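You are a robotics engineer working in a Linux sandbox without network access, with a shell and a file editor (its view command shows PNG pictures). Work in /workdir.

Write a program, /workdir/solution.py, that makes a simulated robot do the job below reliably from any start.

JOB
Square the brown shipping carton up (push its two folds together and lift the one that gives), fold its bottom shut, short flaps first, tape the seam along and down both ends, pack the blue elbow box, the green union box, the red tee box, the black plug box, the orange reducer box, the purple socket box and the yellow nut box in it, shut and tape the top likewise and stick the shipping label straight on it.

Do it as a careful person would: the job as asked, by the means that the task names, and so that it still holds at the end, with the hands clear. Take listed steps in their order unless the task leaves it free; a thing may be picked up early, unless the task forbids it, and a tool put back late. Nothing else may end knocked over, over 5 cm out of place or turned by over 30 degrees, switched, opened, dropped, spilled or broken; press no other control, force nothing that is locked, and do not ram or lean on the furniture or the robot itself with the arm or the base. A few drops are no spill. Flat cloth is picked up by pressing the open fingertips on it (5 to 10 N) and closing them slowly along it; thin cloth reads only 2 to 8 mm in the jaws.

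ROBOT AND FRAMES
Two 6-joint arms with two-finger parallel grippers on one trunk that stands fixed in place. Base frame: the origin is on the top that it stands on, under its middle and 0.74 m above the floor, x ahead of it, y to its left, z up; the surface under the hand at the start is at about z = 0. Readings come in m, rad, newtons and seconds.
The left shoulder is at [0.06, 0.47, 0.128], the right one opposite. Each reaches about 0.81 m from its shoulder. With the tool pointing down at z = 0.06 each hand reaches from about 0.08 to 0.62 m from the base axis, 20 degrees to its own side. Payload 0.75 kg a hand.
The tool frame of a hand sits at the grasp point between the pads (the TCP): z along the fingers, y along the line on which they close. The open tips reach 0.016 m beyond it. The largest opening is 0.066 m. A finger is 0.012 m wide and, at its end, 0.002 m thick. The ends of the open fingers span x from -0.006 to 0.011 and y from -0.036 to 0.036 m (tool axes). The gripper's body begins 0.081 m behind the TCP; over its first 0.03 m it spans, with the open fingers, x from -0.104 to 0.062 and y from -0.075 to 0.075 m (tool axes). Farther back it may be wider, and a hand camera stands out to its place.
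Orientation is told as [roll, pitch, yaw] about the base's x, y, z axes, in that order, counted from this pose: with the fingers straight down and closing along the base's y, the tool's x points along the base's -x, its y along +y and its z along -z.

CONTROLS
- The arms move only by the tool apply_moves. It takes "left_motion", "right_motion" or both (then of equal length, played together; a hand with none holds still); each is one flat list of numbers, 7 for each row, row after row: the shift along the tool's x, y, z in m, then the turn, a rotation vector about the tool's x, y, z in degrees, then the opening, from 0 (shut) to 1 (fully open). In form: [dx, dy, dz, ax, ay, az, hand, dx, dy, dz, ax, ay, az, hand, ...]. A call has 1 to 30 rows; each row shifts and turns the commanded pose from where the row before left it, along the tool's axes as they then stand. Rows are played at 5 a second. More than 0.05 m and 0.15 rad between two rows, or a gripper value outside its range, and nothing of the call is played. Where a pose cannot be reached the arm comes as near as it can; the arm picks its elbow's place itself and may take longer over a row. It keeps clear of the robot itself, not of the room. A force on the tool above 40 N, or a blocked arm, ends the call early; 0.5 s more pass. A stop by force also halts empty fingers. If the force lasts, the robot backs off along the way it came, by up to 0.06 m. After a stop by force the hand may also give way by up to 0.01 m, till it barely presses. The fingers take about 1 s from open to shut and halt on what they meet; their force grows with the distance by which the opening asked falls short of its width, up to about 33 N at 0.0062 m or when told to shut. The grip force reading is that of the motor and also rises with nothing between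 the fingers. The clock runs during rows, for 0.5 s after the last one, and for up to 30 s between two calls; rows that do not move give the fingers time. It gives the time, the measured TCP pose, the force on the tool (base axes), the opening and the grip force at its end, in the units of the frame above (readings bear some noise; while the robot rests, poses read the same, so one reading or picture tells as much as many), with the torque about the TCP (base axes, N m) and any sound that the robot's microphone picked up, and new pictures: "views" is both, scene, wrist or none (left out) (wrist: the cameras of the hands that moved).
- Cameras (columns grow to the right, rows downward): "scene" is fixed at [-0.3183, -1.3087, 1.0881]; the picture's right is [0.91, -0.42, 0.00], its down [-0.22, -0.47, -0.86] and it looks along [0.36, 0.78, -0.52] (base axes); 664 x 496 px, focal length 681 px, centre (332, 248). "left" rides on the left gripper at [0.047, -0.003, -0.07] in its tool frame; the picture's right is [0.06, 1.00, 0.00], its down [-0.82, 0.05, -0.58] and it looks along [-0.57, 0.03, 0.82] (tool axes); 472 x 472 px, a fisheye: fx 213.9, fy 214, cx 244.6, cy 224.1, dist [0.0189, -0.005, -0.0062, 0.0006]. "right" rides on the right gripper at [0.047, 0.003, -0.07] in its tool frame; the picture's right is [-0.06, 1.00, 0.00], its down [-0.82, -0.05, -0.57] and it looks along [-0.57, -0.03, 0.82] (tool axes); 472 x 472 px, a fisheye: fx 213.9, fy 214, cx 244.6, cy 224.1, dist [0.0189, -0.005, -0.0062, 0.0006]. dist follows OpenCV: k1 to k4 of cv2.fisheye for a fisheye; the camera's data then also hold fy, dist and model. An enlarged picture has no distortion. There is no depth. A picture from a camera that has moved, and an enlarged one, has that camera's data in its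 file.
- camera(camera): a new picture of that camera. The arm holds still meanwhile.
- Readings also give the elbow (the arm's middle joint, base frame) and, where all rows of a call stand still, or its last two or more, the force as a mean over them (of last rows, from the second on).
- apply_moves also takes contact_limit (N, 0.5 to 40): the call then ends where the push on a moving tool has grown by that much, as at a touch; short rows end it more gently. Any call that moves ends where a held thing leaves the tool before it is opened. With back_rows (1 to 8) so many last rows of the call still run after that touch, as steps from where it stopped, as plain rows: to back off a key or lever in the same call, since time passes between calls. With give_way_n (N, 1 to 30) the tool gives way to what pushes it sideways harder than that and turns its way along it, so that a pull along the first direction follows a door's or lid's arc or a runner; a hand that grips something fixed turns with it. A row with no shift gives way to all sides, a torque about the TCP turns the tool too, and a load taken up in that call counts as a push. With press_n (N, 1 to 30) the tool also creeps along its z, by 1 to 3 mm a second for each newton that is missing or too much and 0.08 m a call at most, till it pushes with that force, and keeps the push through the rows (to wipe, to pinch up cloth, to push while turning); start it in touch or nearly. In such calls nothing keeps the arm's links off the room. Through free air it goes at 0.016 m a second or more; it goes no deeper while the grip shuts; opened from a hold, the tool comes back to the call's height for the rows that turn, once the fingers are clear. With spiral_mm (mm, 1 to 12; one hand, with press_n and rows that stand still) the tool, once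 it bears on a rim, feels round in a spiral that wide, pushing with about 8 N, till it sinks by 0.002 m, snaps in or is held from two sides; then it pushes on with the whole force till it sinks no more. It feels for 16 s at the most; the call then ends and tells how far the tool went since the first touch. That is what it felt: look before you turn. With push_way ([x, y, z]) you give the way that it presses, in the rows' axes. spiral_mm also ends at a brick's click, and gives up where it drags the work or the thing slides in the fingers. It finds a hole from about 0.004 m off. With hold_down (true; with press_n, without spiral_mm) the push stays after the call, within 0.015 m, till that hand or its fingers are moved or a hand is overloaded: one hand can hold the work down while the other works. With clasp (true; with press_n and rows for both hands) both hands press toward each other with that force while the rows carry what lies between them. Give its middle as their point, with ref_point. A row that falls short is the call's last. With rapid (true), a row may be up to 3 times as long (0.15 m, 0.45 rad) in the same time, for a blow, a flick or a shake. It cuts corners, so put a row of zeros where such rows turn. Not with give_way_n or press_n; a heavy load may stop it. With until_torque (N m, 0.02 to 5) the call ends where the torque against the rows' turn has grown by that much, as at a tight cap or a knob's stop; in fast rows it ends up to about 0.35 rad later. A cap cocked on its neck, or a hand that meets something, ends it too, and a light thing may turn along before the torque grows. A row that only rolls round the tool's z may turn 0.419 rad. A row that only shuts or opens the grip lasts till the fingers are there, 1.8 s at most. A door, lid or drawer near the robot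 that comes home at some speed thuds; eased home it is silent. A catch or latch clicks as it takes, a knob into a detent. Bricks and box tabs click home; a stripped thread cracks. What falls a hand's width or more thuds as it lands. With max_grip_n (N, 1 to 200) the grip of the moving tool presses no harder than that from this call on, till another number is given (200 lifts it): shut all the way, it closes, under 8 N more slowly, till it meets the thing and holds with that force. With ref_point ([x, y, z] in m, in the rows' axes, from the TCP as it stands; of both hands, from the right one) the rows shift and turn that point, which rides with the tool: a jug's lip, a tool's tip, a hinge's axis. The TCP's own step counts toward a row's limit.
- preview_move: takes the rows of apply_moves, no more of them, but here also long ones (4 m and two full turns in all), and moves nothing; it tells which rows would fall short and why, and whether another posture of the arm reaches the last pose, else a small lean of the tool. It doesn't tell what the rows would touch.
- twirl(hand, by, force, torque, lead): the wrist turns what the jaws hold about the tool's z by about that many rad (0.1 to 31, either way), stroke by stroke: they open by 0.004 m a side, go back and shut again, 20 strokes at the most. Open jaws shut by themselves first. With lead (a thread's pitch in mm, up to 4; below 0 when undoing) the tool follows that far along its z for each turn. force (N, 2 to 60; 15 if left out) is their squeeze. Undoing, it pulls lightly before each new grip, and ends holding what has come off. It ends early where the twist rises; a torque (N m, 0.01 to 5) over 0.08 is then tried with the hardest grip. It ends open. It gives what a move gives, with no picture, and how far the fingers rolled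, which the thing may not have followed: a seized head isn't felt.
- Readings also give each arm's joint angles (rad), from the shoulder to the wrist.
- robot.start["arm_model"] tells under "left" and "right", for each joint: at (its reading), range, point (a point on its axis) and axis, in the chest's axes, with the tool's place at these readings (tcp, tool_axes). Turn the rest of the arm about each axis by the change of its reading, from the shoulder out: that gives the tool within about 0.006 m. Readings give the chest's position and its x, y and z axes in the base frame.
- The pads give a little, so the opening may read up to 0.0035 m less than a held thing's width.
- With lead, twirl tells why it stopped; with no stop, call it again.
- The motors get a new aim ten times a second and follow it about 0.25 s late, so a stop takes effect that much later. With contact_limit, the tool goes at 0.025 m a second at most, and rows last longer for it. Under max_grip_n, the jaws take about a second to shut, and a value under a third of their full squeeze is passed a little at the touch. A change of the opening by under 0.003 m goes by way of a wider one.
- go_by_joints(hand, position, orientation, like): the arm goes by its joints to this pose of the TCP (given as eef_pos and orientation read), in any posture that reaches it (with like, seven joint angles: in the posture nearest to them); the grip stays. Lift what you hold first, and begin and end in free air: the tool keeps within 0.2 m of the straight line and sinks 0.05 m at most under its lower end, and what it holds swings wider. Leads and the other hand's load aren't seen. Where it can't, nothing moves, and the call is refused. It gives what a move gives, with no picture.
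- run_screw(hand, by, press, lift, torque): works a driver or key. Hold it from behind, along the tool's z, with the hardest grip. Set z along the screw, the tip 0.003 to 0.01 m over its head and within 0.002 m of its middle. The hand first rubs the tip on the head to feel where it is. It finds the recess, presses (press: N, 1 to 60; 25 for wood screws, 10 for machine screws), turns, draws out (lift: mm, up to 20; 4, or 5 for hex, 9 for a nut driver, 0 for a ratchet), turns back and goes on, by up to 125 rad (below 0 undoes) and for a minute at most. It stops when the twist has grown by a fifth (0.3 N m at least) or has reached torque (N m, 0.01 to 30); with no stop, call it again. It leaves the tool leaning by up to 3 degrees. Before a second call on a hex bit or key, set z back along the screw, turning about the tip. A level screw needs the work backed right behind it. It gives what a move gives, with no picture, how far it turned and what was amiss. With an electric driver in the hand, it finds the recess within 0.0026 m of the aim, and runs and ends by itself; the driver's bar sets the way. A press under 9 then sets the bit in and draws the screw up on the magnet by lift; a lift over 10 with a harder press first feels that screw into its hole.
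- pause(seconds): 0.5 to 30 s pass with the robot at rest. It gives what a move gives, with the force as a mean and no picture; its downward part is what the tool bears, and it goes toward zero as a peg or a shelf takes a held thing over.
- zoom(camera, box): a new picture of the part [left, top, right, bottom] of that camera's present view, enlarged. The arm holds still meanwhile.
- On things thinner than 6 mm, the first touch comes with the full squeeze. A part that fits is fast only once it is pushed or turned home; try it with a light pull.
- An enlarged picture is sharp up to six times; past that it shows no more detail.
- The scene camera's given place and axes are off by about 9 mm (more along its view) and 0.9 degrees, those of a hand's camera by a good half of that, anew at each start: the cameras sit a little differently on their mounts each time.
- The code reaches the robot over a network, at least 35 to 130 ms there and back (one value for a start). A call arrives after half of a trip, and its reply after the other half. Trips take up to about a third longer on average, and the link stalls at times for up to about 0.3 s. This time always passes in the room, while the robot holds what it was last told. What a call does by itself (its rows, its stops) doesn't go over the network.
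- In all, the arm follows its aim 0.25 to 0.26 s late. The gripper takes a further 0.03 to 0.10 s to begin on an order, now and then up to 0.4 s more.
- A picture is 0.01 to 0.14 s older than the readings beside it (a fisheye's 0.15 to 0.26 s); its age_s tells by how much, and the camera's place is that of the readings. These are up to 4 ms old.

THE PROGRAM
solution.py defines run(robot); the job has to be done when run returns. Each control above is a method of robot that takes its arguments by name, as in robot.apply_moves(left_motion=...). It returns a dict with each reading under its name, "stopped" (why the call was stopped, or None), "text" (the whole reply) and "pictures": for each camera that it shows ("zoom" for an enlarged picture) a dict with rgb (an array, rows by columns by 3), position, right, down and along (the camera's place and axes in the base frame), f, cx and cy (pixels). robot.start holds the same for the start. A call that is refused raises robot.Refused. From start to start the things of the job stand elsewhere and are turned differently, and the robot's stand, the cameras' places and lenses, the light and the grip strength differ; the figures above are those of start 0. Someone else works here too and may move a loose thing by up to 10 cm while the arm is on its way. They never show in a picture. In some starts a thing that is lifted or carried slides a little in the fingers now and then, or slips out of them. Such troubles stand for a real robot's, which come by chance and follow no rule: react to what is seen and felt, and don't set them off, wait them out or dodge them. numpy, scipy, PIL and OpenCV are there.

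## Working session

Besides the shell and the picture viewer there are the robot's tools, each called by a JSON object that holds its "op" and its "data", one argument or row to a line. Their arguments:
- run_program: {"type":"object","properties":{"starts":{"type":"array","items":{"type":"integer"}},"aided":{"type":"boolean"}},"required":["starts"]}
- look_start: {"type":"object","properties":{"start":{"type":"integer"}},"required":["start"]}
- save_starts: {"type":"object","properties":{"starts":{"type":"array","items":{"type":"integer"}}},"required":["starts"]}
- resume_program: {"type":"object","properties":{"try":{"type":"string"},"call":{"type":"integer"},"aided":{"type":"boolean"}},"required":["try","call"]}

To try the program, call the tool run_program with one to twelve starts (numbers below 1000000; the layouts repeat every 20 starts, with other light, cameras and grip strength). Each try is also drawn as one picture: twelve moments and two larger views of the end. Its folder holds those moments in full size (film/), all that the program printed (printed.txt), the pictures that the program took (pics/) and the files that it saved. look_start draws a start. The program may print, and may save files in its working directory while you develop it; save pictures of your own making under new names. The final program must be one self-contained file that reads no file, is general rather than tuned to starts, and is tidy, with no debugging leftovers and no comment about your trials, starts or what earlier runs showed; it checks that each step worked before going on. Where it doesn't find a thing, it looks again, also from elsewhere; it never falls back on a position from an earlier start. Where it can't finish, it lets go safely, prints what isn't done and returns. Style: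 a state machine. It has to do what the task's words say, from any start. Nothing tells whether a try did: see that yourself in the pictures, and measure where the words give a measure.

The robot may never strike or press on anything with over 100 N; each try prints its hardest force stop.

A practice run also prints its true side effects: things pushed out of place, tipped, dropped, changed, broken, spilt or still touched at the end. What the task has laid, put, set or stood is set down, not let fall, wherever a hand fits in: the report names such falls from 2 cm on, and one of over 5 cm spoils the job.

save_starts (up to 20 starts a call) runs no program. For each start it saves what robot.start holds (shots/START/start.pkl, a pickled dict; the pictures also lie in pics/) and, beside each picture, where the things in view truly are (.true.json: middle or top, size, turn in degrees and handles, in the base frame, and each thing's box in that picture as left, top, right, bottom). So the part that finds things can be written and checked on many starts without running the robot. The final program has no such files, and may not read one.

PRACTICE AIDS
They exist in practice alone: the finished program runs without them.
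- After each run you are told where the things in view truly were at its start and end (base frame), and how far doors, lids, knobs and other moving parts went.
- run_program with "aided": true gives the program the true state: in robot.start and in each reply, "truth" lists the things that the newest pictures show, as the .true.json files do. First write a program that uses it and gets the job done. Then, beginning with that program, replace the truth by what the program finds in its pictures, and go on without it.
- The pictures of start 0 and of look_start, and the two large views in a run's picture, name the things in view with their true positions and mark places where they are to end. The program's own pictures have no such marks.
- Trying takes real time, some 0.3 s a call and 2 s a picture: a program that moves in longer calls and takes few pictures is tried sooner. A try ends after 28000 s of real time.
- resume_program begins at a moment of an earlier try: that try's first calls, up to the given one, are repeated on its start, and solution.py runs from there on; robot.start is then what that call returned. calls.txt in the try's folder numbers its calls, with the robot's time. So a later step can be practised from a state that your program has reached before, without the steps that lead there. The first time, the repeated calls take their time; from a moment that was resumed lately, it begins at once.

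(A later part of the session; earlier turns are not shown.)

```bash
cd /workdir; cat src/a_geometry.py src/b_arm.py src/c_things.py
```

```text
"""Set up, tape, pack, close and label a shipping carton with two arms.

The job is a state machine (class Job). It rests on three layers:
  Belief and Eyes  keep one Gaussian estimate of the things, the cameras' mounts and the
                   arms' reading errors, and refine it by fitting model edges to pictures;
  Arms             moves the true fingertips, and plans joint paths round all that is known;
  the skills       each do one piece of handwork and are checked by looking afterwards.
Lengths are in metres; angles in the skills are in degrees, elsewhere in radians.
"""
import collections
import itertools

import cv2
import numpy as np

cv2.setNumThreads(1)

DEG = np.pi / 180
X, Y, Z = np.eye(3)
FLAT = np.array([1.0, 1.0, 0.0])
HANDS = ("left", "right")
SIDE = {"left": 1, "right": -1}
OTHER = {"left": "right", "right": "left"}


class Trouble(Exception):
    """A step could not be done as planned."""


class Slipped(Trouble):
    """A thing has left the fingers."""

    def __init__(self, name):
        super().__init__(f"the {name} slipped out of the fingers")
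        self.name = name


class NoPath(Trouble):
    """The planner found no way between two postures."""


# ---------------------------------------------------------------- geometry

def norm(v):
    return float(np.linalg.norm(v))


def unit(v):
    v = np.asarray(v, float)
    return v / (np.linalg.norm(v, axis=-1, keepdims=True) + 1e-12)


def wrap(angle, period=2 * np.pi):
    return (angle + period / 2) % period - period / 2


def rot(vector):
    return cv2.Rodrigues(np.asarray(vector, float))[0]


def rotvec(R):
    return cv2.Rodrigues(np.ascontiguousarray(R))[0].ravel()


def turn(axis, angle):
    """Rotation about base axis 0, 1 or 2; an array of angles gives an array of matrices."""
    c, s = np.cos(angle), np.sin(angle)
    i, j = (axis + 1) % 3, (axis + 2) % 3
    R = np.zeros(np.shape(angle) + (3, 3))
    R[..., axis, axis] = 1
    R[..., i, i] = R[..., j, j] = c
    R[..., j, i], R[..., i, j] = s, -s
    return R


def cross(a, b):
    return np.array([a[1] * b[2] - a[2] * b[1], a[2] * b[0] - a[0] * b[2], a[0] * b[1] - a[1] * b[0]])


def frame(z, y):
    """Tool axes with the fingers along z, closing as nearly as possible along y."""
    z = unit(z)
    y = unit(y - z * (y @ z))
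    return np.column_stack([cross(y, z), y, z])


def heading(azimuth, pitch=0.0):
    """Unit vector of an azimuth and a downward pitch, both in degrees."""
    a, p = azimuth * DEG, pitch * DEG
    return np.array([np.cos(a) * np.cos(p), np.sin(a) * np.cos(p), -np.sin(p)])


def azimuth_of(v):
    return np.arctan2(v[1], v[0]) / DEG


def ramp(value, zero, one):
    return np.clip((value - zero) / (one - zero), 0, 1)


# ---------------------------------------------------------------- arm model

ELBOW_AT = np.array([0.0596, 0.0, 0.3])
UPPER_ARM, FOREARM, HAND_LENGTH = norm(ELBOW_AT), 0.3, 0.1997
ELBOW_BEND = np.arctan2(ELBOW_AT[0], ELBOW_AT[2])
JOINT_AXES = (2, 1, 1, 2, 1, 2)
JOINT_LOW = np.array([-3.054, -1.815, 0.035, -3.054, -1.832, -3.054])
JOINT_HIGH = np.array([3.054, 1.2217, 3.106, 3.054, 2.199, 3.054])
SHOULDER = {h: np.array([0.06, 0.47 * SIDE[h], 0.128]) for h in HANDS}
FINGERS_DOWN = np.diag([-1.0, 1.0, -1.0])
HALF_ROLL = np.diag([-1.0, -1.0, 1.0])
TIP = 0.016
FULL_OPENING = 0.066


def links(hand, q):
    """Elbow, wrist, TCP and the frame after each joint, for one posture or an array of them."""
    q = np.asarray(q, float)
    frames = [turn(2, q[..., 0])]
    for j in range(1, 6):
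        frames.append(frames[-1] @ turn(JOINT_AXES[j], q[..., j]))
    elbow = SHOULDER[hand] + frames[1] @ ELBOW_AT
    wrist = elbow + FOREARM * frames[2][..., 2]
    return elbow, wrist, wrist + HAND_LENGTH * frames[5][..., 2], frames


def forward(hand, q):
    _, _, tcp, frames = links(hand, q)
    return tcp, frames[5]


def postures(hand, p, R):
    """The two postures (wrist bent either way) that give a TCP pose; none if out of reach."""
    w = p - HAND_LENGTH * R[:, 2] - SHOULDER[hand]
    out, dist = np.hypot(w[0], w[1]), norm(w)
    if not 0.08 < dist < UPPER_ARM + FOREARM:
        return []
    bend = np.arccos((dist ** 2 - UPPER_ARM ** 2 - FOREARM ** 2) / (2 * UPPER_ARM * FOREARM))
    swing = np.arctan2(w[1], w[0])
    lift = (np.arctan2(out, w[2]) - ELBOW_BEND
            - np.arctan2(FOREARM * np.sin(bend), UPPER_ARM + FOREARM * np.cos(bend)))
    arm = [swing, lift, bend + ELBOW_BEND]
    M = (turn(2, swing) @ turn(1, lift + arm[2])).T @ R
    a, b, c = np.arctan2(M[1, 2], M[0, 2]), np.arccos(min(1, max(-1, M[2, 2]))), np.arctan2(M[2, 1], -M[2, 0])
    return [np.array(arm + [a, b, c]), np.array(arm + [wrap(a + np.pi), -b, wrap(c + np.pi)])]


def inverse(hand, p, R, near):
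    return min(postures(hand, p, R), key=lambda q: np.abs(q - near).sum(), default=None)


def joint_margin(q):
    return np.minimum(q - JOINT_LOW, JOINT_HIGH - q).min(axis=-1)


def gravity_torques(hand, q, load=0.0):
    elbow, wrist, tcp, frames = links(hand, q)
    R, shoulder = frames[5], SHOULDER[hand]
    masses = [(0.8, (shoulder + elbow) / 2, 1), (0.7, (elbow + wrist) / 2, 2),
              (0.9, wrist + R @ [-0.01, 0, 0.08], 5), (load, tcp + R @ [0.07, 0, -0.03], 5)]
    torques = np.zeros(6)
    for j, pivot in enumerate((shoulder, shoulder, elbow, wrist, wrist, wrist)):
        moment = sum(mass * (centre - pivot) for mass, centre, last in masses if last >= j)
        axis = frames[j][:, JOINT_AXES[j]]
        torques[j] = 9.81 * (moment[0] * axis[1] - moment[1] * axis[0])
    return torques


def joint_lag(torques, way):
    """How far the joints come to rest from their aim, by load and last direction of travel."""
    t = torques
    rising = np.array([-4, -4.3 + t[1], -6.5 + 0.83 * t[2], -5, -5.5 + 6 * t[4], -4.5])
    falling = np.array([4, 11.1 + 4.7 * t[1], 1.2 + 3.8 * t[2], 5, 5.8 + 6 * t[4], 4.2])
    return (rising * (1 + way) + falling * (1 - way)) / 2000


FINGER_BALLS = np.array([[0.004, 0.002, 0.010, 0.006], [0.004, 0.007, -0.008, 0.011],
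                         [0.004, 0.015, -0.032, 0.018], [0.004, 0.021, -0.06, 0.023]])
BODY_BALLS = np.array([[0, 0.055, -0.1, 0.021], [0, -0.055, -0.1, 0.021], [0, 0.02, -0.104, 0.025],
                       [0, -0.02, -0.104, 0.025], [0.044, 0, -0.088, 0.019], [-0.045, 0, -0.11, 0.027],
                       [-0.079, 0, -0.108, 0.026], [0, 0, -0.148, 0.037]])
UPPER_BALLS, ARM_BALLS, FINGERS, LOAD = 3, 9, slice(9, 17), slice(25, None)


def arm_balls(hand, q, opening, carried=()):
    """Balls (x, y, z, radius) that cover an arm, its hand and what it holds, for an array of postures."""
    elbow, wrist, tcp, frames = links(hand, np.atleast_2d(q))
    own = np.vstack([FINGER_BALLS, FINGER_BALLS * [1, -1, 1, 1], BODY_BALLS, *carried])
    apart = np.outer(np.r_[[0.5] * 4, [-0.5] * 4, np.zeros(len(own) - 8)], Y)
    local = own[:, :3] + np.reshape(opening, (-1, 1, 1)) * apart
    centres = [SHOULDER[hand] + t * frames[1][..., 2] for t in (0.09, 0.16, 0.23)]
    centres += [elbow - 0.035 * frames[1][..., 0]] + [elbow + t * (wrist - elbow) for t in np.linspace(0.12, 1, 5)]
    centres = np.concatenate([np.stack(centres, axis=1), tcp[:, None] + local @ frames[5].transpose(0, 2, 1)], axis=1)
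    radii = np.r_[0.03, 0.028, 0.028, 0.05, 0.04, 0.033, 0.033, 0.036, 0.04, own[:, 3]]
    return np.concatenate([centres, np.broadcast_to(radii[:, None], centres.shape[:2] + (1,))], axis=2)


def ball_gaps(a, b):
    """Least gap between two sets of balls, per posture."""
    gaps = np.linalg.norm(a[:, :, None, :3] - b[:, None, :, :3], axis=3) - a[:, :, None, 3] - b[:, None, :, 3]
    return gaps.min(axis=(1, 2))


def read_pose(reply, hand):
    roll, pitch, yaw = reply[hand + "_orientation"]
    R = turn(2, yaw) @ turn(1, pitch) @ turn(0, roll) @ FINGERS_DOWN
    return np.array(reply[hand + "_eef_pos"], float), R


def read_joints(reply, hand):
    q = np.array(reply[hand + "_joint angles"], float)[[0, 1, 3, 4, 5, 6]]
    if hand == "left":
        q[[0, 3, 5]] *= -1
    return q


# ---------------------------------------------------------------- models of the things

class Solid:
    """A convex body between a lower and an upper outline, both counter-clockwise about its z."""

    def __init__(self, low, high, colour):
        low, high = np.array(low, float), np.array(high, float)
        k = len(low)
        i = np.arange(k)
        following = (i + 1) % k
        self.normals = np.vstack([unit(np.cross(low[following] - low, high - low)), -Z, Z])
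        self.offsets = (self.normals * np.vstack([low, low[0], high[0]])).sum(axis=1)
        self.corners = np.vstack([low, high])
        self.starts = np.vstack([low, low, high])
        self.ends = np.vstack([high, low[following], high[following]])
        self.faces = np.column_stack([np.r_[i, i, i], np.r_[(i - 1) % k, np.full(k, k), np.full(k, k + 1)]])
        self.drawn = np.ones(3 * k, bool)
        self.half = np.abs(self.corners).max(axis=0)
        self.colour = colour

    def hit(self, origin, rays):
        """How far each ray runs before it enters the solid (inf if it misses), and through which face."""
        slope = rays @ self.normals.T
        slope[np.abs(slope) < 1e-9] = 1e-9
        t = (self.offsets - self.normals @ origin) / slope
        entering = np.where(slope < 0, t, -np.inf)
        face = entering.argmax(axis=1)
        enter = entering[np.arange(len(rays)), face]
        leave = np.where(slope > 0, t, np.inf).min(axis=1)
        return np.where((enter < leave) & (enter > 0), enter, np.inf), face


def rectangle(x0, x1, y0, y1, z):
    return [(x0, y0, z), (x1, y0, z), (x1, y1, z), (x0, y1, z)]


def cuboid(x, y, z, colour, drawn=True):
    solid = Solid(*(rectangle(-x / 2, x / 2, -y / 2, y / 2, level) for level in (-z / 2, z / 2)), colour)
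    solid.drawn[:] = drawn
    return solid


def cylinder(radius, length, colour, sides=20):
    ring = radius * turn(2, np.arange(sides) * 2 * np.pi / sides)[:, :, 0]
    return Solid(ring - length / 2 * Z, ring + length / 2 * Z, colour)


def attitude(state):
    """Axes of a state that begins x, y, z, yaw, roll, pitch."""
    return turn(2, state[3]) @ turn(1, state[5]) @ turn(0, state[4])


def as_state(p, R):
    return np.r_[p, np.arctan2(R[1, 0], R[0, 0]), np.arctan2(R[2, 1], R[2, 2]), -np.arcsin(np.clip(R[2, 0], -1, 1))]


class Rigid:
    """Solids fixed to one another; the state is x, y, z, yaw, roll, pitch."""

    def __init__(self, *parts):
        self.solids = [solid for solid, _ in parts]
        self.places = np.array([place for _, place in parts], float)

    def place(self, state):
        R = attitude(state)
        return np.repeat(R[None], len(self.solids), axis=0), state[:3] + self.places @ R.T


LENGTH, WIDTH, CARD, FLAP = 0.22, 0.15, 0.004, 0.075
LONG_HINGE, SHORT_HINGE = 0.0507, 0.047
SKEW, UPPER, LOWER = 6, 7, 11
FRONT, RIGHT, BACK, LEFT = range(4)
ON_FLAPS, ON_BOTTOM = LONG_HINGE + FLAP, LONG_HINGE + CARD / 2


class Carton:
    """Four hinged walls and eight flaps.

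    The state goes on with the angle between the front and the end walls, and the folds of the
    upper and the lower flaps (inward is positive) in the order front, right, back, left.
    The carton's x runs along the seam and its z toward the upper flaps.
    """

    def __init__(self):
        self.hinges = np.array([LONG_HINGE, SHORT_HINGE] * 2)
        walls = [cuboid(span, CARD, 2 * h, "card") for span, h in zip([LENGTH, WIDTH] * 2, self.hinges)]
        flaps = [cuboid(span, CARD, FLAP, "card") for span in [LENGTH, WIDTH - 0.006] * 2]
        self.solids = walls + flaps + flaps

    @staticmethod
    def folds(skew):
        across = WIDTH / 2 * np.array([np.cos(skew), np.sin(skew), 0])
        return np.array([i * LENGTH / 2 * X + j * across for i, j in ((-1, -1), (1, -1), (1, 1), (-1, 1))])

    def place(self, state):
        folds = self.folds(state[SKEW])
        following = folds[[1, 2, 3, 0]]
        along = unit(following - folds)
        inward = np.column_stack([-along[:, 1], along[:, 0], np.zeros(4)])
        middles = (folds + following) / 2 - CARD / 2 * inward
        axes, centres = [np.stack([along, inward, np.tile(Z, (4, 1))], axis=2)], [middles]
        for first, up in ((UPPER, 1), (LOWER, -1)):
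            c, s = np.cos(state[first:first + 4, None]), np.sin(state[first:first + 4, None])
            outward = c * up * Z + s * inward
            axes.append(np.stack([up * along, c * inward - s * up * Z, outward], axis=2))
            centres.append(middles + up * self.hinges[:, None] * Z + FLAP / 2 * outward)
        R = attitude(state)
        return R @ np.concatenate(axes), state[:3] + np.concatenate(centres) @ R.T


class Fingers:
    """A hand's two fingers in its tool frame; the state is the opening."""

    def __init__(self):
        self.solids = []
        for side in (1, -1):
            root, middle, end = ((x0, x1, *sorted((-0.001 * side, y * side))) for x0, x1, y in
                                 ((-0.022, 0.03, 0.055), (-0.008, 0.016, 0.021), (-0.0005, 0.009, 0.001)))
            front = Solid(rectangle(*middle, -0.02), rectangle(*end, 0.02), "black")
            rear = Solid(rectangle(*root, -0.025), rectangle(*middle, 0.025), "black")
            front.drawn[4:8] = rear.drawn[:] = False
            self.solids += [front, rear]

    @staticmethod
    def place(state):
        y = state[0] / 2 + 0.001
        return np.array([np.eye(3)] * 4), np.array([(0, s * y, TIP - back) for s in (1, -1) for back in (0.02, 0.065)])


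BOXES = ("blue", "green", "red", "black", "orange", "purple", "yellow")
BOX_SIZE = np.array([0.06, 0.042, 0.036])
FEEDER_SIZE, LABEL_ON_FEEDER = np.array([0.117, 0.1065, 0.073]), np.array([0, -0.026, 0.039])
LABEL_WIDTH, LABEL_LENGTH = 0.076, 0.114
ROLL, ROLLER = np.array([0.035, 0.0095, 0]), np.array([0.1415, -0.0495, 0])
ROLLER_RADIUS, GUN_WIDTH = 0.012, 0.058

MODELS = {name: Rigid((cuboid(*BOX_SIZE, name), (0, 0, 0))) for name in BOXES}
MODELS["carton"] = Carton()
MODELS["left fingers"] = MODELS["right fingers"] = Fingers()
MODELS["feeder"] = Rigid((cuboid(*FEEDER_SIZE, "slate"), (0, 0.0043, 0)),
                         (cuboid(LABEL_WIDTH, LABEL_LENGTH, 0.001, "paper"), LABEL_ON_FEEDER))
MODELS["label"] = Rigid((cuboid(LABEL_WIDTH, LABEL_LENGTH, 0.001, "paper"), (0, 0, 0)))
MODELS["leaflet"] = Rigid((cuboid(0.1, 0.42, 0.302, "", False), (0.05, 0, 0.156)),
                          (cuboid(0.001, 0.099, 0.067, "card"), (-0.001, -0.1025, 0.0505)),
                          (cuboid(0.001, 0.08, 0.045, "card", False), (-0.001, 0.1, 0.055)),
                          (cuboid(0.001, 0.05, 0.035, "card", False), (-0.001, 0.151, 0.224)))
MODELS["gun"] = Rigid((cuboid(0.1235, 0.024, 0.034, "red"), (-0.092, -0.017, 0)),
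                      (cylinder(0.053, 0.048, "tape"), ROLL),
                      (cylinder(0.037, 0.054, "red"), ROLL),
                      (cylinder(ROLLER_RADIUS, 0.052, "black", 12), ROLLER))

THINGS = ("carton", "gun", "feeder", "leaflet", *BOXES, "label")
MASS = {"gun": 0.35, **dict.fromkeys(BOXES, 0.05)}
CARRIED_BALLS = {name: np.array([[-0.013, 0, 0, 0.029], [0.013, 0, 0, 0.029]]) for name in BOXES}
CARRIED_BALLS["label"] = np.array([[0, y, 0, 0.04] for y in (-0.025, 0.025)])
CARRIED_BALLS["gun"] = np.array([[-0.138, -0.017, 0, 0.02], [-0.1, -0.017, 0, 0.02], [*ROLL, 0.057],
                                 [0.1, -0.025, 0, 0.028], *([*ROLLER[:2], z, 0.013] for z in (-0.016, 0.016))])


def fixture(centre, size, lean=0.0):
    return cuboid(*size, ""), turn(1, lean), np.array(centre, float)


POLE = [fixture((-0.082, 0, 0.36), (0.042, 0.042, 0.68), -0.273), fixture((0, 0, 0.045), (0.09, 0.09, 0.09))]
ARM_BASE = {h: [fixture(SHOULDER[h] - 0.043 * Z, (0.1, 0.1, 0.17)), fixture(SHOULDER[h] - 0.11 * Z, (0.19, 0.19, 0.036)),
                fixture(SHOULDER[h] - [0.14, 0, 0.088], (0.14, 0.11, 0.08))] for h in HANDS}
FIXTURES = POLE + ARM_BASE["left"] + ARM_BASE["right"]
```

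```bash
cd /workdir; cat src/d_belief.py src/e_view.py
```

```text
# ---------------------------------------------------------------- estimate

OFFSET, FLEX, DRIFT, BASE, MOUNT = (slice(6 * i, 6 * i + 6) for i in range(5))
ARM_SPREAD = np.r_[np.array([1, 1, 1, 2.5, 2, 2]) * DEG, 0, 0.002, 0.003, 0.01, 0.01, 0.01,
                   np.array([0.08, 0.08, 0.1, 0.15, 0.15, 0.15]) * DEG,
                   [0.5 * DEG] * 3, [0.004] * 3, [0.4 * DEG] * 3, [0.0035] * 3]
CAMERA_AT = {h: np.array([0.047, -0.003 * SIDE[h], -0.0695]) for h in HANDS}
CAMERA_AXES = {h: frame([-0.574, 0.0344 * SIDE[h], 0.818], [-0.819, 0.049 * SIDE[h], -0.575]) for h in HANDS}


def twists(axes, points):
    """Columns (spin, shift at the origin) for turning about each axis through its point."""
    return np.vstack([np.transpose(axes), np.cross(points, axes).T])


def free_twists(R, p):
    """Columns for turning about, and then shifting along, the axes R at the point p."""
    return np.hstack([twists(R.T, np.tile(p, (3, 1))), np.vstack([np.zeros((3, 3)), R])])


class Belief:
    """One Gaussian over the things' states, the arms' reading errors and the cameras' mounts."""

    def __init__(self):
        self.mean, self.cov, self.slot = np.zeros(0), np.zeros((0, 0)), {}
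        self.holder = {}
        self.load = {h: 0.0 for h in HANDS}
        self.read = {h: np.zeros(6) for h in HANDS}
        self.absent = set()
        for name in THINGS:
            size = LOWER + 4 if name == "carton" else 6
            self.set(name, np.zeros(size), np.zeros(size))
        self.absent = set(THINGS)
        for h in HANDS:
            self.set(h, np.zeros(len(ARM_SPREAD)), ARM_SPREAD)
            self.set(h + " fingers", [FULL_OPENING], [0.0003])
            self.holder[h + " fingers"] = h
        self.set("scene", np.zeros(6), [0.8 * DEG] * 3 + [0.009] * 3)

    def __getitem__(self, name):
        return self.mean[self.slot[name]]

    def __contains__(self, name):
        return name in self.slot and name not in self.absent

    def things(self):
        return [name for name in self.slot if name in MODELS and name not in self.absent]

    def set(self, name, values, spread, first=0):
        """Start a state (or its entries from first on) afresh."""
        if name not in self.slot:
            self.slot[name] = slice(len(self.mean), len(self.mean) + len(values))
            self.mean, self.cov = np.pad(self.mean, (0, len(values))), np.pad(self.cov, (0, len(values)))
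        self.absent.discard(name)
        i = self.slot[name].start + first + np.arange(len(values))
        self.mean[i] = values
        self.cov[i, :] = self.cov[:, i] = 0
        self.cov[i, i] = np.square(spread)

    def loosen(self, name, spread, first=0):
        i = self.slot[name].start + first + np.arange(len(spread))
        self.cov[i, i] += np.square(spread)

    def stretch(self, name, direction):
        """Allow for one more unknown change, which moves the first entries of a state together."""
        i = self.slot[name].start + np.arange(len(direction))
        self.cov[np.ix_(i, i)] += np.outer(direction, direction)

    def take_up(self, name, hand, spread):
        """From now on a thing's state is told in a hand's tool frame."""
        (p, R), (tool_p, tool_R) = self.pose(name), self.tool(hand)
        self.set(name, as_state((p - tool_p) @ tool_R, tool_R.T @ R), spread)
        self.holder[name], self.load[hand] = hand, MASS.get(name, 0.0)

    def let_go(self, name, spread):
        self.set(name, as_state(*self.pose(name)), spread)
        self.load[self.holder.pop(name)] = 0.0

    def held_by(self, hand):
        return next((name for name, holder in self.holder.items() if holder == hand and name in THINGS), None)

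    def spread(self, name):
        return np.sqrt(np.diag(self.cov)[self.slot[name]])

    def note_posture(self, hand, q):
        """The part of an arm's error that no model explains fades as its joints travel."""
        keep = np.exp(-np.abs(q - self.read[hand]).sum() / 1.5)
        i = np.arange(len(self.mean))[self.slot[hand]][DRIFT]
        self.mean[i] *= keep
        self.cov[i, :] *= keep
        self.cov[:, i] *= keep
        self.cov[i, i] += (1 - keep ** 2) * ARM_SPREAD[DRIFT] ** 2
        self.read[hand] = q

    def joint_error(self, hand, q):
        """True minus read joint angles."""
        e = self[hand]
        return e[OFFSET] + e[FLEX] * gravity_torques(hand, q, self.load[hand]) + e[DRIFT]

    def base(self, hand):
        """Turn and shift that take the arm's nominal place to its true one."""
        e = self[hand][BASE]
        R = rot(e[:3])
        return R, SHOULDER[hand] + e[3:] - R @ SHOULDER[hand]

    def true_joints(self, hand):
        return self.read[hand] + self.joint_error(hand, self.read[hand])

    def tool(self, hand):
        """The true pose of a TCP."""
        p, R = forward(hand, self.true_joints(hand))
        base_R, base_p = self.base(hand)
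        return base_R @ p + base_p, base_R @ R

    def tool_twists(self, hand):
        """How the true tool moves with every entry of the estimate."""
        elbow, wrist, _, frames = links(hand, self.true_joints(hand))
        joints = twists([F[:, k] for F, k in zip(frames, JOINT_AXES)], [SHOULDER[hand]] * 2 + [elbow] + [wrist] * 3)
        J = np.zeros((6, len(self.mean)))
        own = J[:, self.slot[hand]]
        own[:, OFFSET] = own[:, DRIFT] = joints
        own[:, FLEX] = joints * gravity_torques(hand, self.read[hand], self.load[hand])
        own[:, BASE] = free_twists(np.eye(3), SHOULDER[hand])
        return J

    def parts(self, name, state=None):
        """Axes and centres of a thing's solids in the base frame."""
        axes, centres = MODELS[name].place(self[name] if state is None else state)
        if name in self.holder:
            p, R = self.tool(self.holder[name])
            return R @ axes, p + centres @ R.T
        return axes, centres

    def pose(self, name):
        p, R = self[name][:3].copy(), attitude(self[name])
        if name in self.holder:
            tool_p, tool_R = self.tool(self.holder[name])
            return tool_p + tool_R @ p, tool_R @ R
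        return p, R

    def solids(self, names):
        return [part for name in names for part in zip(MODELS[name].solids, *self.parts(name))]

    def snapshot(self):
        return self.mean.copy(), self.cov.copy()

    def restore(self, snapshot):
        self.mean, self.cov = snapshot[0].copy(), snapshot[1].copy()


# ---------------------------------------------------------------- pictures

# hue and its tolerance (degrees), least and greatest saturation, least and greatest brightness
COLOURS = {"card": (33, 8, 0.24, 0.8, 0.05, 1.3), "tape": (30, 10, 0.5, 1.1, 0.15, 1.6),
           "blue": (218, 16, 0.4, 1.1, 0.25, 1.6), "green": (138, 25, 0.32, 1.1, 0.15, 1.6),
           "red": (0, 9, 0.42, 1.1, 0.2, 1.6), "orange": (19.5, 7, 0.5, 1.1, 0.3, 1.6),
           "purple": (261, 18, 0.32, 1.1, 0.2, 1.6), "yellow": (47, 8, 0.5, 1.1, 0.3, 1.6),
           "black": (0, 999, -1, 0.4, -1, 0.42), "slate": (0, 999, -1, 0.55, -1, 0.5),
           "paper": (0, 999, -1, 0.2, 0.75, 9)}


def likeness(rgb, colour, rim=False):
    """From 0 to 1: how well white-balanced pixels fit a named colour (paler, on a box's thin rim)."""
    hue, tolerance, dull, vivid, dark, bright = COLOURS[colour]
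    if rim and colour in BOXES:
        tolerance, dull, bright = tolerance + 5, dull * 0.45, bright + 0.12
    h, s, v = np.moveaxis(cv2.cvtColor(np.ascontiguousarray(rgb), cv2.COLOR_RGB2HSV), 2, 0)
    fit = ramp(np.abs(wrap(h - hue, 360)), tolerance + 3, tolerance - 3)
    fit *= ramp(s, dull - 0.05, dull + 0.05) * ramp(s, vivid + 0.05, vivid - 0.05)
    return fit * ramp(v, dark - 0.04, dark + 0.04) * ramp(v, bright + 0.06, bright - 0.06)


def robot_likeness(rgb):
    """From 0 to 1: dark and without colour, as the arms and the rim of a fisheye are."""
    top = rgb.max(axis=-1)
    return ramp(top, 0.52, 0.42) * np.maximum(ramp((top - rgb.min(axis=-1)) / (top + 1e-3), 0.3, 0.2), top < 0.06)


class View:
    """A picture, with the white of the bench scaled to one, and the camera that took it."""

    def __init__(self, picture, camera, belief, balls, white=None):
        self.camera, self.belief = camera, belief
        rgb = picture["rgb"].astype(np.float32)
        self.white = self.find_white(rgb) if white is None else white
        self.rgb = cv2.GaussianBlur(rgb / self.white, (0, 0), 0.6)
        self.size = np.array(rgb.shape[1::-1])
        self.focal = np.array([picture["f"], picture.get("fy", picture["f"])])
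        self.centre = np.array([picture["cx"], picture["cy"]]) - 0.5
        self.dist = picture["dist"] if picture.get("model") == "fisheye" else None
        self.told_p = np.array(picture["position"], float)
        self.told_R = frame(picture["along"], np.array(picture["down"], float))
        self.balls = balls
        if camera != "scene":
            self.in_tool = forward(camera, belief.read[camera])[1].T @ self.told_R
        self.place()

    @staticmethod
    def find_white(rgb):
        pixels = rgb[::4, ::4].reshape(-1, 3)
        top = pixels.max(axis=1)
        plain = pixels[(top - pixels.min(axis=1) < 0.24 * top) & (top > 110) & (top < 252)]
        if len(plain) < 50:
            return np.full(3, 200, np.float32)
        level = plain.sum(axis=1)
        return np.median(plain[level >= np.percentile(level, 40)], axis=0)

    def place(self):
        """Put the camera where the estimate has it."""
        if self.camera == "scene":
            e = self.belief["scene"]
            self.p, self.R = self.told_p + e[3:], rot(e[:3]) @ self.told_R
        else:
            e = self.belief[self.camera][MOUNT]
            p, R = self.belief.tool(self.camera)
            self.p, self.R = p + R @ (CAMERA_AT[self.camera] + e[3:]), R @ rot(e[:3]) @ self.in_tool

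    def twists(self):
        """How the camera moves with every entry of the estimate."""
        belief = self.belief
        if self.camera == "scene":
            J = np.zeros((6, len(belief.mean)))
            J[:, belief.slot["scene"]] = free_twists(np.eye(3), self.p)
        else:
            J = belief.tool_twists(self.camera)
            J[:, belief.slot[self.camera]][:, MOUNT] = free_twists(belief.tool(self.camera)[1], self.p)
        return J

    def bend(self, angle):
        k, a = self.dist, angle * angle
        return angle * (1 + a * (k[0] + a * (k[1] + a * (k[2] + a * k[3]))))

    def pixels(self, points):
        local = (points - self.p) @ self.R
        if self.dist is None:
            return self.centre + self.focal * local[..., :2] / np.maximum(local[..., 2:], 1e-3)
        r = np.hypot(local[..., 0], local[..., 1]) + 1e-12
        angle = np.minimum(np.arctan2(r, local[..., 2]), 1.5)
        return self.centre + self.focal * local[..., :2] * (self.bend(angle) / r)[..., None]

    def rays(self, pixels):
        xy = (np.asarray(pixels, float) - self.centre) / self.focal
        if self.dist is None:
            return unit(np.concatenate([xy, np.ones(xy.shape[:-1] + (1,))], axis=-1)) @ self.R.T
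        r = np.hypot(xy[..., 0], xy[..., 1])[..., None] + 1e-12
        angle = np.minimum(r, 1.4)
        for _ in range(3):
            angle = np.minimum(angle + r - self.bend(angle), 1.5)
        return np.concatenate([xy / r * np.sin(angle), np.cos(angle)], axis=-1) @ self.R.T

    def shows(self, pixels):
        inside = ((pixels > 2) & (pixels < self.size - 3)).all(axis=-1)
        if self.dist is not None:
            inside &= np.linalg.norm((pixels - self.centre) / self.focal, axis=-1) < 1.07
        return inside

    def sample(self, pixels, image=None):
        """Values of the picture (or of a map made from it) at a two-dimensional array of pixels."""
        return cv2.remap(self.rgb if image is None else image, pixels.astype(np.float32), None,
                         cv2.INTER_LINEAR, borderMode=cv2.BORDER_CONSTANT)


def cast(origin, rays, solids):
    """Distance, index and normal of the first of the placed solids that each ray meets."""
    depth, index, normal = np.full(len(rays), np.inf), np.full(len(rays), -1), np.zeros((len(rays), 3))
    for i, (solid, R, p) in enumerate(solids):
        away = p - origin
        reach, dist = norm(solid.half), norm(away)
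        near = np.flatnonzero(rays @ away > (np.sqrt(dist ** 2 - reach ** 2) if dist > reach else -dist))
        if len(near):
            t, face = solid.hit(-away @ R, rays[near] @ R)
            nearer = t < depth[near]
            k = near[nearer]
            depth[k], index[k], normal[k] = t[nearer], i, solid.normals[face[nearer]] @ R.T
    return depth, index, normal


def behind_balls(origin, points, balls):
    """Which points are hidden from the origin by any of the balls (x, y, z, radius)."""
    if not len(balls):
        return np.zeros(len(points), bool)
    sight, away = points - origin, balls[:, :3] - origin
    dist = np.linalg.norm(sight, axis=1, keepdims=True)
    along = np.clip(sight / dist @ away.T, 0, dist)
    return ((away ** 2).sum(axis=1) - along ** 2 < balls[:, 3] ** 2).any(axis=1)


class Outline:
    """Points on the visible outlines of some things, and the picture's edges near them."""

    PEAKS = 4

    def __init__(self, view, names, only=None):
        belief, self.view = view.belief, view
        self.owners = [(name, i) for name in belief.things() for i in range(len(MODELS[name].solids))]
        solids = belief.solids(belief.things()) + FIXTURES
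        found = [self.points_on(k, *solids[k]) for k, (name, i) in enumerate(self.owners)
                 if name in names and only in (None, i)]
        solid, edge, local, point, outward = (np.concatenate(column) for column in zip(*found))
        sight = point - view.p
        dist = np.linalg.norm(sight, axis=1, keepdims=True)
        nudge = np.minimum(0.0015, 0.008 * dist) * outward
        _, inner, inner_normal = cast(view.p, unit(sight - nudge), solids)
        depth, outer, outer_normal = cast(view.p, unit(sight + 4 * nudge), solids)
        colours = np.array([part[0].colour for part in solids] + [""])
        alike = (colours[outer] == colours[solid]) & (outer >= 0)
        distinct = ((inner_normal * outer_normal).sum(axis=1) < 0.8) | (depth > dist[:, 0] + 0.025)
        keep = ((inner == solid) & (depth > dist[:, 0] - 0.004) & (~alike | distinct)
                & view.shows(view.pixels(point)) & ~behind_balls(view.p, point, view.balls))
        self.solid, self.local, self.point, self.dist = solid[keep], local[keep], point[keep], dist[keep, 0]
        self.colour, self.alike, self.behind = colours[solid[keep]], alike[keep], colours[outer[keep]]
        self.name, self.part = (np.array(column)[self.solid] for column in zip(*self.owners))
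        _, group, crowd = np.unique(self.solid * 1000 + edge[keep], return_inverse=True, return_counts=True)
        self.share = np.minimum(1, 4 / crowd[group])
        self.pixel = view.pixels(self.point)
        stretch = np.stack([view.pixels(self.point + 1e-5 * axis) - self.pixel for axis in (X, Y, Z)], axis=2) / 1e-5
        tangent = unit(np.einsum("nij,nj->ni", stretch, np.cross(sight[keep], outward[keep])))
        self.normal = np.column_stack([tangent[:, 1], -tangent[:, 0]])
        self.gradient = np.einsum("ni,nij->nj", self.normal, stretch)
        sign = np.sign((self.gradient * outward[keep]).sum(axis=1, keepdims=True))
        self.normal, self.gradient = self.normal * sign, self.gradient * sign

    def points_on(self, index, solid, R, p):
        view = self.view
        eye = (view.p - p) @ R
        facing = solid.normals @ eye > solid.offsets
        edges = np.flatnonzero(solid.drawn & (facing[solid.faces[:, 0]] != facing[solid.faces[:, 1]]))
        a, b = solid.starts[edges], solid.ends[edges]
        span = np.linalg.norm(unit(a - eye) - unit(b - eye), axis=1) * view.focal[0]
        counts = np.clip(span / 7 + 0.6, 0, 20).astype(int) * (np.linalg.norm(b - a, axis=1) > 0.005)
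        k = np.repeat(np.arange(len(edges)), counts)
        t = (np.arange(len(k)) - np.repeat(np.cumsum(counts) - counts, counts) + 0.8) / (counts[k] + 0.6)
        local = a[k] + (b - a)[k] * t[:, None]
        outward = unit(np.cross((b - a)[k], local - eye))
        outward *= np.sign((outward * (local - solid.corners.mean(axis=0))).sum(axis=1, keepdims=True))
        return np.full(len(k), index), edges[k], local, p + local @ R.T, outward @ R.T

    def jacobian(self):
        """How far the points move across their edges with every entry of the estimate."""
        belief = self.view.belief
        moved = np.hstack([np.cross(self.point, self.gradient), self.gradient])
        J = -moved @ self.view.twists()
        for name in np.unique(self.name):
            own, state = self.name == name, belief[name]
            for j, step in enumerate(1e-5 * np.eye(len(state)), belief.slot[name].start):
                axes, centres = belief.parts(name, state + step)
                shifted = centres[self.part[own]] + np.einsum("nij,nj->ni", axes[self.part[own]], self.local[own])
                J[own, j] = ((shifted - self.point[own]) * self.gradient[own]).sum(axis=1) / 1e-5
            if name in belief.holder:
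                J[own] += moved[own] @ belief.tool_twists(belief.holder[name])
        return J

    def search(self, window):
        """Offsets and strengths of the best few edges across each point, and whether it is hidden."""
        offsets = np.arange(-window - 4, window + 4.1, 0.5)
        rgb = self.view.sample(self.pixel[:, None] + self.normal[:, None] * offsets[:, None])
        own = np.zeros(rgb.shape[:2])
        for colour in np.unique(self.colour):
            own[self.colour == colour] = likeness(rgb[self.colour == colour], colour, rim=True)
        dark = robot_likeness(rgb)
        dark[np.isin(self.colour, ("black", "slate")) | np.isin(self.behind, ("black", "slate"))] = 0
        step = np.linalg.norm(np.diff(np.log(rgb + 0.15), axis=1), axis=2)
        step = step[:, :-1] + step[:, 1:]
        middle, before, after = step[:, 7:-7], step[:, 6:-8], step[:, 8:-6]
        inside = np.maximum(own[:, 2:-14], own[:, 5:-11])
        outside = np.minimum(own[:, 14:-2], own[:, 16:])
        fitting = np.where(self.alike[:, None], 0.6 * np.maximum(own[:, 14:-2], own[:, 16:]), 1 - outside)
        strength = (ramp(middle, 0.025, 0.16) * inside * fitting * (1 - np.minimum(dark[:, 14:-2], dark[:, 16:]))
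                    * (middle > before) * (middle >= after))
        strength *= 0.6 + 0.4 * ramp(middle, 0, 0.6)
        exact = offsets[8:-8] + 0.25 * (after - before) / np.maximum(2 * middle - before - after, 1e-6)
        best = np.argsort(-strength, axis=1)[:, :self.PEAKS]
        centre = len(offsets) // 2
        hidden = dark[:, centre - 6:centre + 9].mean(axis=1) > 0.35
        return np.take_along_axis(exact, best, 1), np.take_along_axis(strength, best, 1), hidden


class Match:
    """Which outline points of a fit could be seen, and which of them met an edge in the picture."""

    def __init__(self, name=(), part=(), counted=(), matched=()):
        self.name, self.part = np.array(name, str), np.array(part, int)
        self.counted, self.matched = np.array(counted, bool), np.array(matched, bool)

    def tally(self, name, part=None):
        own = (self.name == name) & (self.part == (self.part if part is None else part))
        return int(self.counted[own].sum()), int(self.matched[own].sum())

    def confirms(self, name, part=None, least=10):
        seen, matched = self.tally(name, part)
        return matched >= least and matched >= 0.6 * seen

    def denies(self, name, part=None):
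        seen, matched = self.tally(name, part)
        return seen >= 8 and matched < 0.45 * seen

    def flaws(self, name):
        """The parts of a thing that are plainly in view and do not fit."""
        return [part for part in np.unique(self.part[self.name == name])
                if self.denies(name, part) and self.tally(name, part)[0] >= 16]


def fit_edges(views, names, rounds=4):
    """Refine the estimate with pictures (one per camera at the most) by the outlines of some things."""
    belief = views[0].belief
    start = belief.mean.copy()
    for freedom in np.geomspace(1, 0.05, rounds):
        for view in views:
            view.place()
        outlines = [o for o in (Outline(view, names) for view in views) if len(o.point)]
        if not outlines:
            belief.mean = start
            return Match()
        name, part, share, alike = (np.concatenate([getattr(o, k) for o in outlines])
                                    for k in ("name", "part", "share", "alike"))
        grain = np.concatenate([np.hypot(0.45, 0.0008 * o.view.focal[0] / o.dist) for o in outlines])
        J = np.vstack([o.jacobian() for o in outlines])
        used = np.flatnonzero(J.any(axis=0))
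        J, prior = J[:, used], belief.cov[np.ix_(used, used)]
        doubt = np.minimum(freedom * np.sqrt(((J @ prior) * J).sum(axis=1)), 22)
        window = int(np.clip(2.5 * doubt.max(), 6, 50))
        offsets, strength, hidden = (np.concatenate(column) for column in zip(*(o.search(window) for o in outlines)))
        so_far, shift = J @ (belief.mean - start)[used], np.zeros(len(J))
        for cooling in (1, 1, 0.7, 0.5, 0.35, 0.25):
            width = np.hypot(1.3 * grain, cooling * doubt)[:, None]
            vote = strength * np.exp(-0.5 * ((offsets - shift[:, None]) / width) ** 2)
            total = vote.sum(axis=1) + 1e-9
            target = (vote * offsets).sum(axis=1) / total
            weight = total / (total + 0.12) * share / (grain ** 2 + (0.4 * cooling * doubt) ** 2)
            information = (J.T * weight) @ J
            spread = np.eye(len(used)) + information @ prior
            pull = np.linalg.solve(spread, J.T @ (weight * (target + so_far)))
            shift = J @ (prior @ pull) - so_far
        belief.mean = start + belief.cov[:, used] @ pull
    cov = belief.cov - belief.cov[:, used] @ np.linalg.solve(spread, information) @ belief.cov[used]
    belief.cov = (cov + cov.T) / 2
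    for view in views:
        view.place()
    matched = ((strength > 0.15) & (np.abs(offsets - shift[:, None]) < 1 + 1.5 * grain[:, None])).any(axis=1)
    match = Match(name, part, matched | (~hidden & ~alike), matched)
    match.outlines = outlines
    return match


class ColourMap:
    """Where a picture speaks for (+1) or against (-1) a thing, and where it cannot tell (0)."""

    CELL = 4

    def __init__(self, view, name):
        self.view, self.name, belief = view, name, view.belief
        self.grid = np.stack(np.meshgrid(*(np.arange(1.5, n, self.CELL) for n in view.size)), axis=-1)
        self.rays = view.rays(self.grid.reshape(-1, 2))
        others = belief.solids([n for n in belief.things() if n != name]) + FIXTURES
        self.depth = cast(view.p, self.rays, others)[0]
        self.depth[behind_balls(view.p, view.p + 2 * self.rays, view.balls) | ~view.shows(self.grid).ravel()] = 0
        self.to_bench = np.where(self.rays[:, 2] < -0.02, -view.p[2] / np.minimum(self.rays[:, 2], -0.02), 9)
        self.free = (self.depth > self.to_bench - 0.03).reshape(self.grid.shape[:2])
        self.maps = {}

    def enlarge(self, cells):
        return cv2.resize(cells.astype(np.float32), None, fx=self.CELL, fy=self.CELL)[:self.view.size[1], :self.view.size[0]]

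    def __getitem__(self, colour):
        if colour not in self.maps:
            rgb = self.view.rgb
            like = likeness(rgb, colour)
            if colour in ("black", "slate"):
                like *= self.enlarge(cv2.erode(self.free.astype(np.uint8), np.ones((3, 3), np.uint8)))
            if self.name in BOXES:
                like = self.filled(like)
            known = np.maximum(like, 1 - robot_likeness(rgb)) * self.enlarge(self.depth.reshape(self.free.shape) > 0)
            self.maps[colour] = cv2.GaussianBlur((2 * like - 1) * known, (0, 0), 1.0)
        return self.maps[colour]

    @staticmethod
    def filled(like):
        """A box's colour, spread over the white labels that it surrounds."""
        mask = cv2.morphologyEx((like > 0.4).astype(np.uint8), cv2.MORPH_CLOSE, np.ones((7, 7), np.uint8))
        for contour in cv2.findContours(mask, cv2.RETR_EXTERNAL, cv2.CHAIN_APPROX_SIMPLE)[0]:
            cv2.fillConvexPoly(mask, cv2.convexHull(contour), 1)
        return mask.astype(np.float32)

    def patches(self, colour, height):
        """Place at a height, and area, of the free patches of a colour on the bench."""
        mask = (self.view.sample(self.grid, self[colour]) > 0.2) & self.free
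        count, _, stats, centres = cv2.connectedComponentsWithStats(mask.astype(np.uint8))
        rays = self.view.rays(centres[1:] * self.CELL + 1.5)
        reach = (height - self.view.p[2]) / np.minimum(rays[:, 2], -1e-3)
        areas = stats[1:, cv2.CC_STAT_AREA] * (self.CELL * reach / self.view.focal[0]) ** 2
        return [(p, area) for p, area in zip(self.view.p + reach[:, None] * rays, areas)
                if -0.05 < p[0] < 0.68 and abs(p[1]) < 0.62]

    def scores(self, state, shifts, turns):
        """Mean support for the thing at a state moved by each turn and shift, and the area that this rests on."""
        view = self.view
        solids = list(zip(MODELS[self.name].solids, *view.belief.parts(self.name, state)))
        depth, index, _ = cast(view.p, self.rays, solids)
        colours = np.array([part[0].colour for part in solids] + [""])[index]
        seen = np.flatnonzero((depth < self.depth) & ~np.isin(colours, ("", "paper")))
        total = np.zeros((len(turns), len(shifts)))
        if not len(seen):
            return total, 0.0
        area = ((self.CELL * depth[seen] / view.focal[0]) ** 2).sum()
        seen = seen[np.linspace(0, len(seen) - 1, min(len(seen), 220)).astype(int)]
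        local = view.p + depth[seen, None] * self.rays[seen] - state[:3]
        for colour in np.unique(colours[seen]):
            points = (local[colours[seen] == colour] @ turn(2, turns).transpose(0, 2, 1))[:, None] + shifts[:, None]
            pixels = view.pixels(points.reshape(total.size, -1, 3) + state[:3])
            total += view.sample(pixels, self[colour]).sum(axis=1).reshape(total.shape)
        return total / len(seen), area


def best_by_colour(maps, guesses, reach, swing):
    """The state near any of the guesses that the colours support best, and that support (up to one)."""
    def improve(state, reach, swing, count):
        steps = np.linspace(-reach, reach, count)
        shifts = np.array([(x, y, 0) for x in steps for y in steps])
        turns = np.linspace(-swing, swing, 5 if swing else 1)
        scores, areas = zip(*(m.scores(state, shifts, turns) for m in maps))
        total = sum(score * area for score, area in zip(scores, areas))
        i, j = np.unravel_index(total.argmax(), total.shape)
        state = state.copy()
        state[:3] += shifts[j]
        state[3] += turns[i]
        return total[i, j], sum(areas), state

    tried = [improve(np.array(guess, float), reach, swing, int(np.clip(reach / 0.007, 3, 6)) * 2 + 1) for guess in guesses]
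    total, area, state = max(tried, key=lambda result: result[0])
    for _ in range(2):
        reach, swing = reach / 3, swing / 2.5
        total, area, state = improve(state, reach, swing, 7)
    return state, total / (area + 1e-9), area
```

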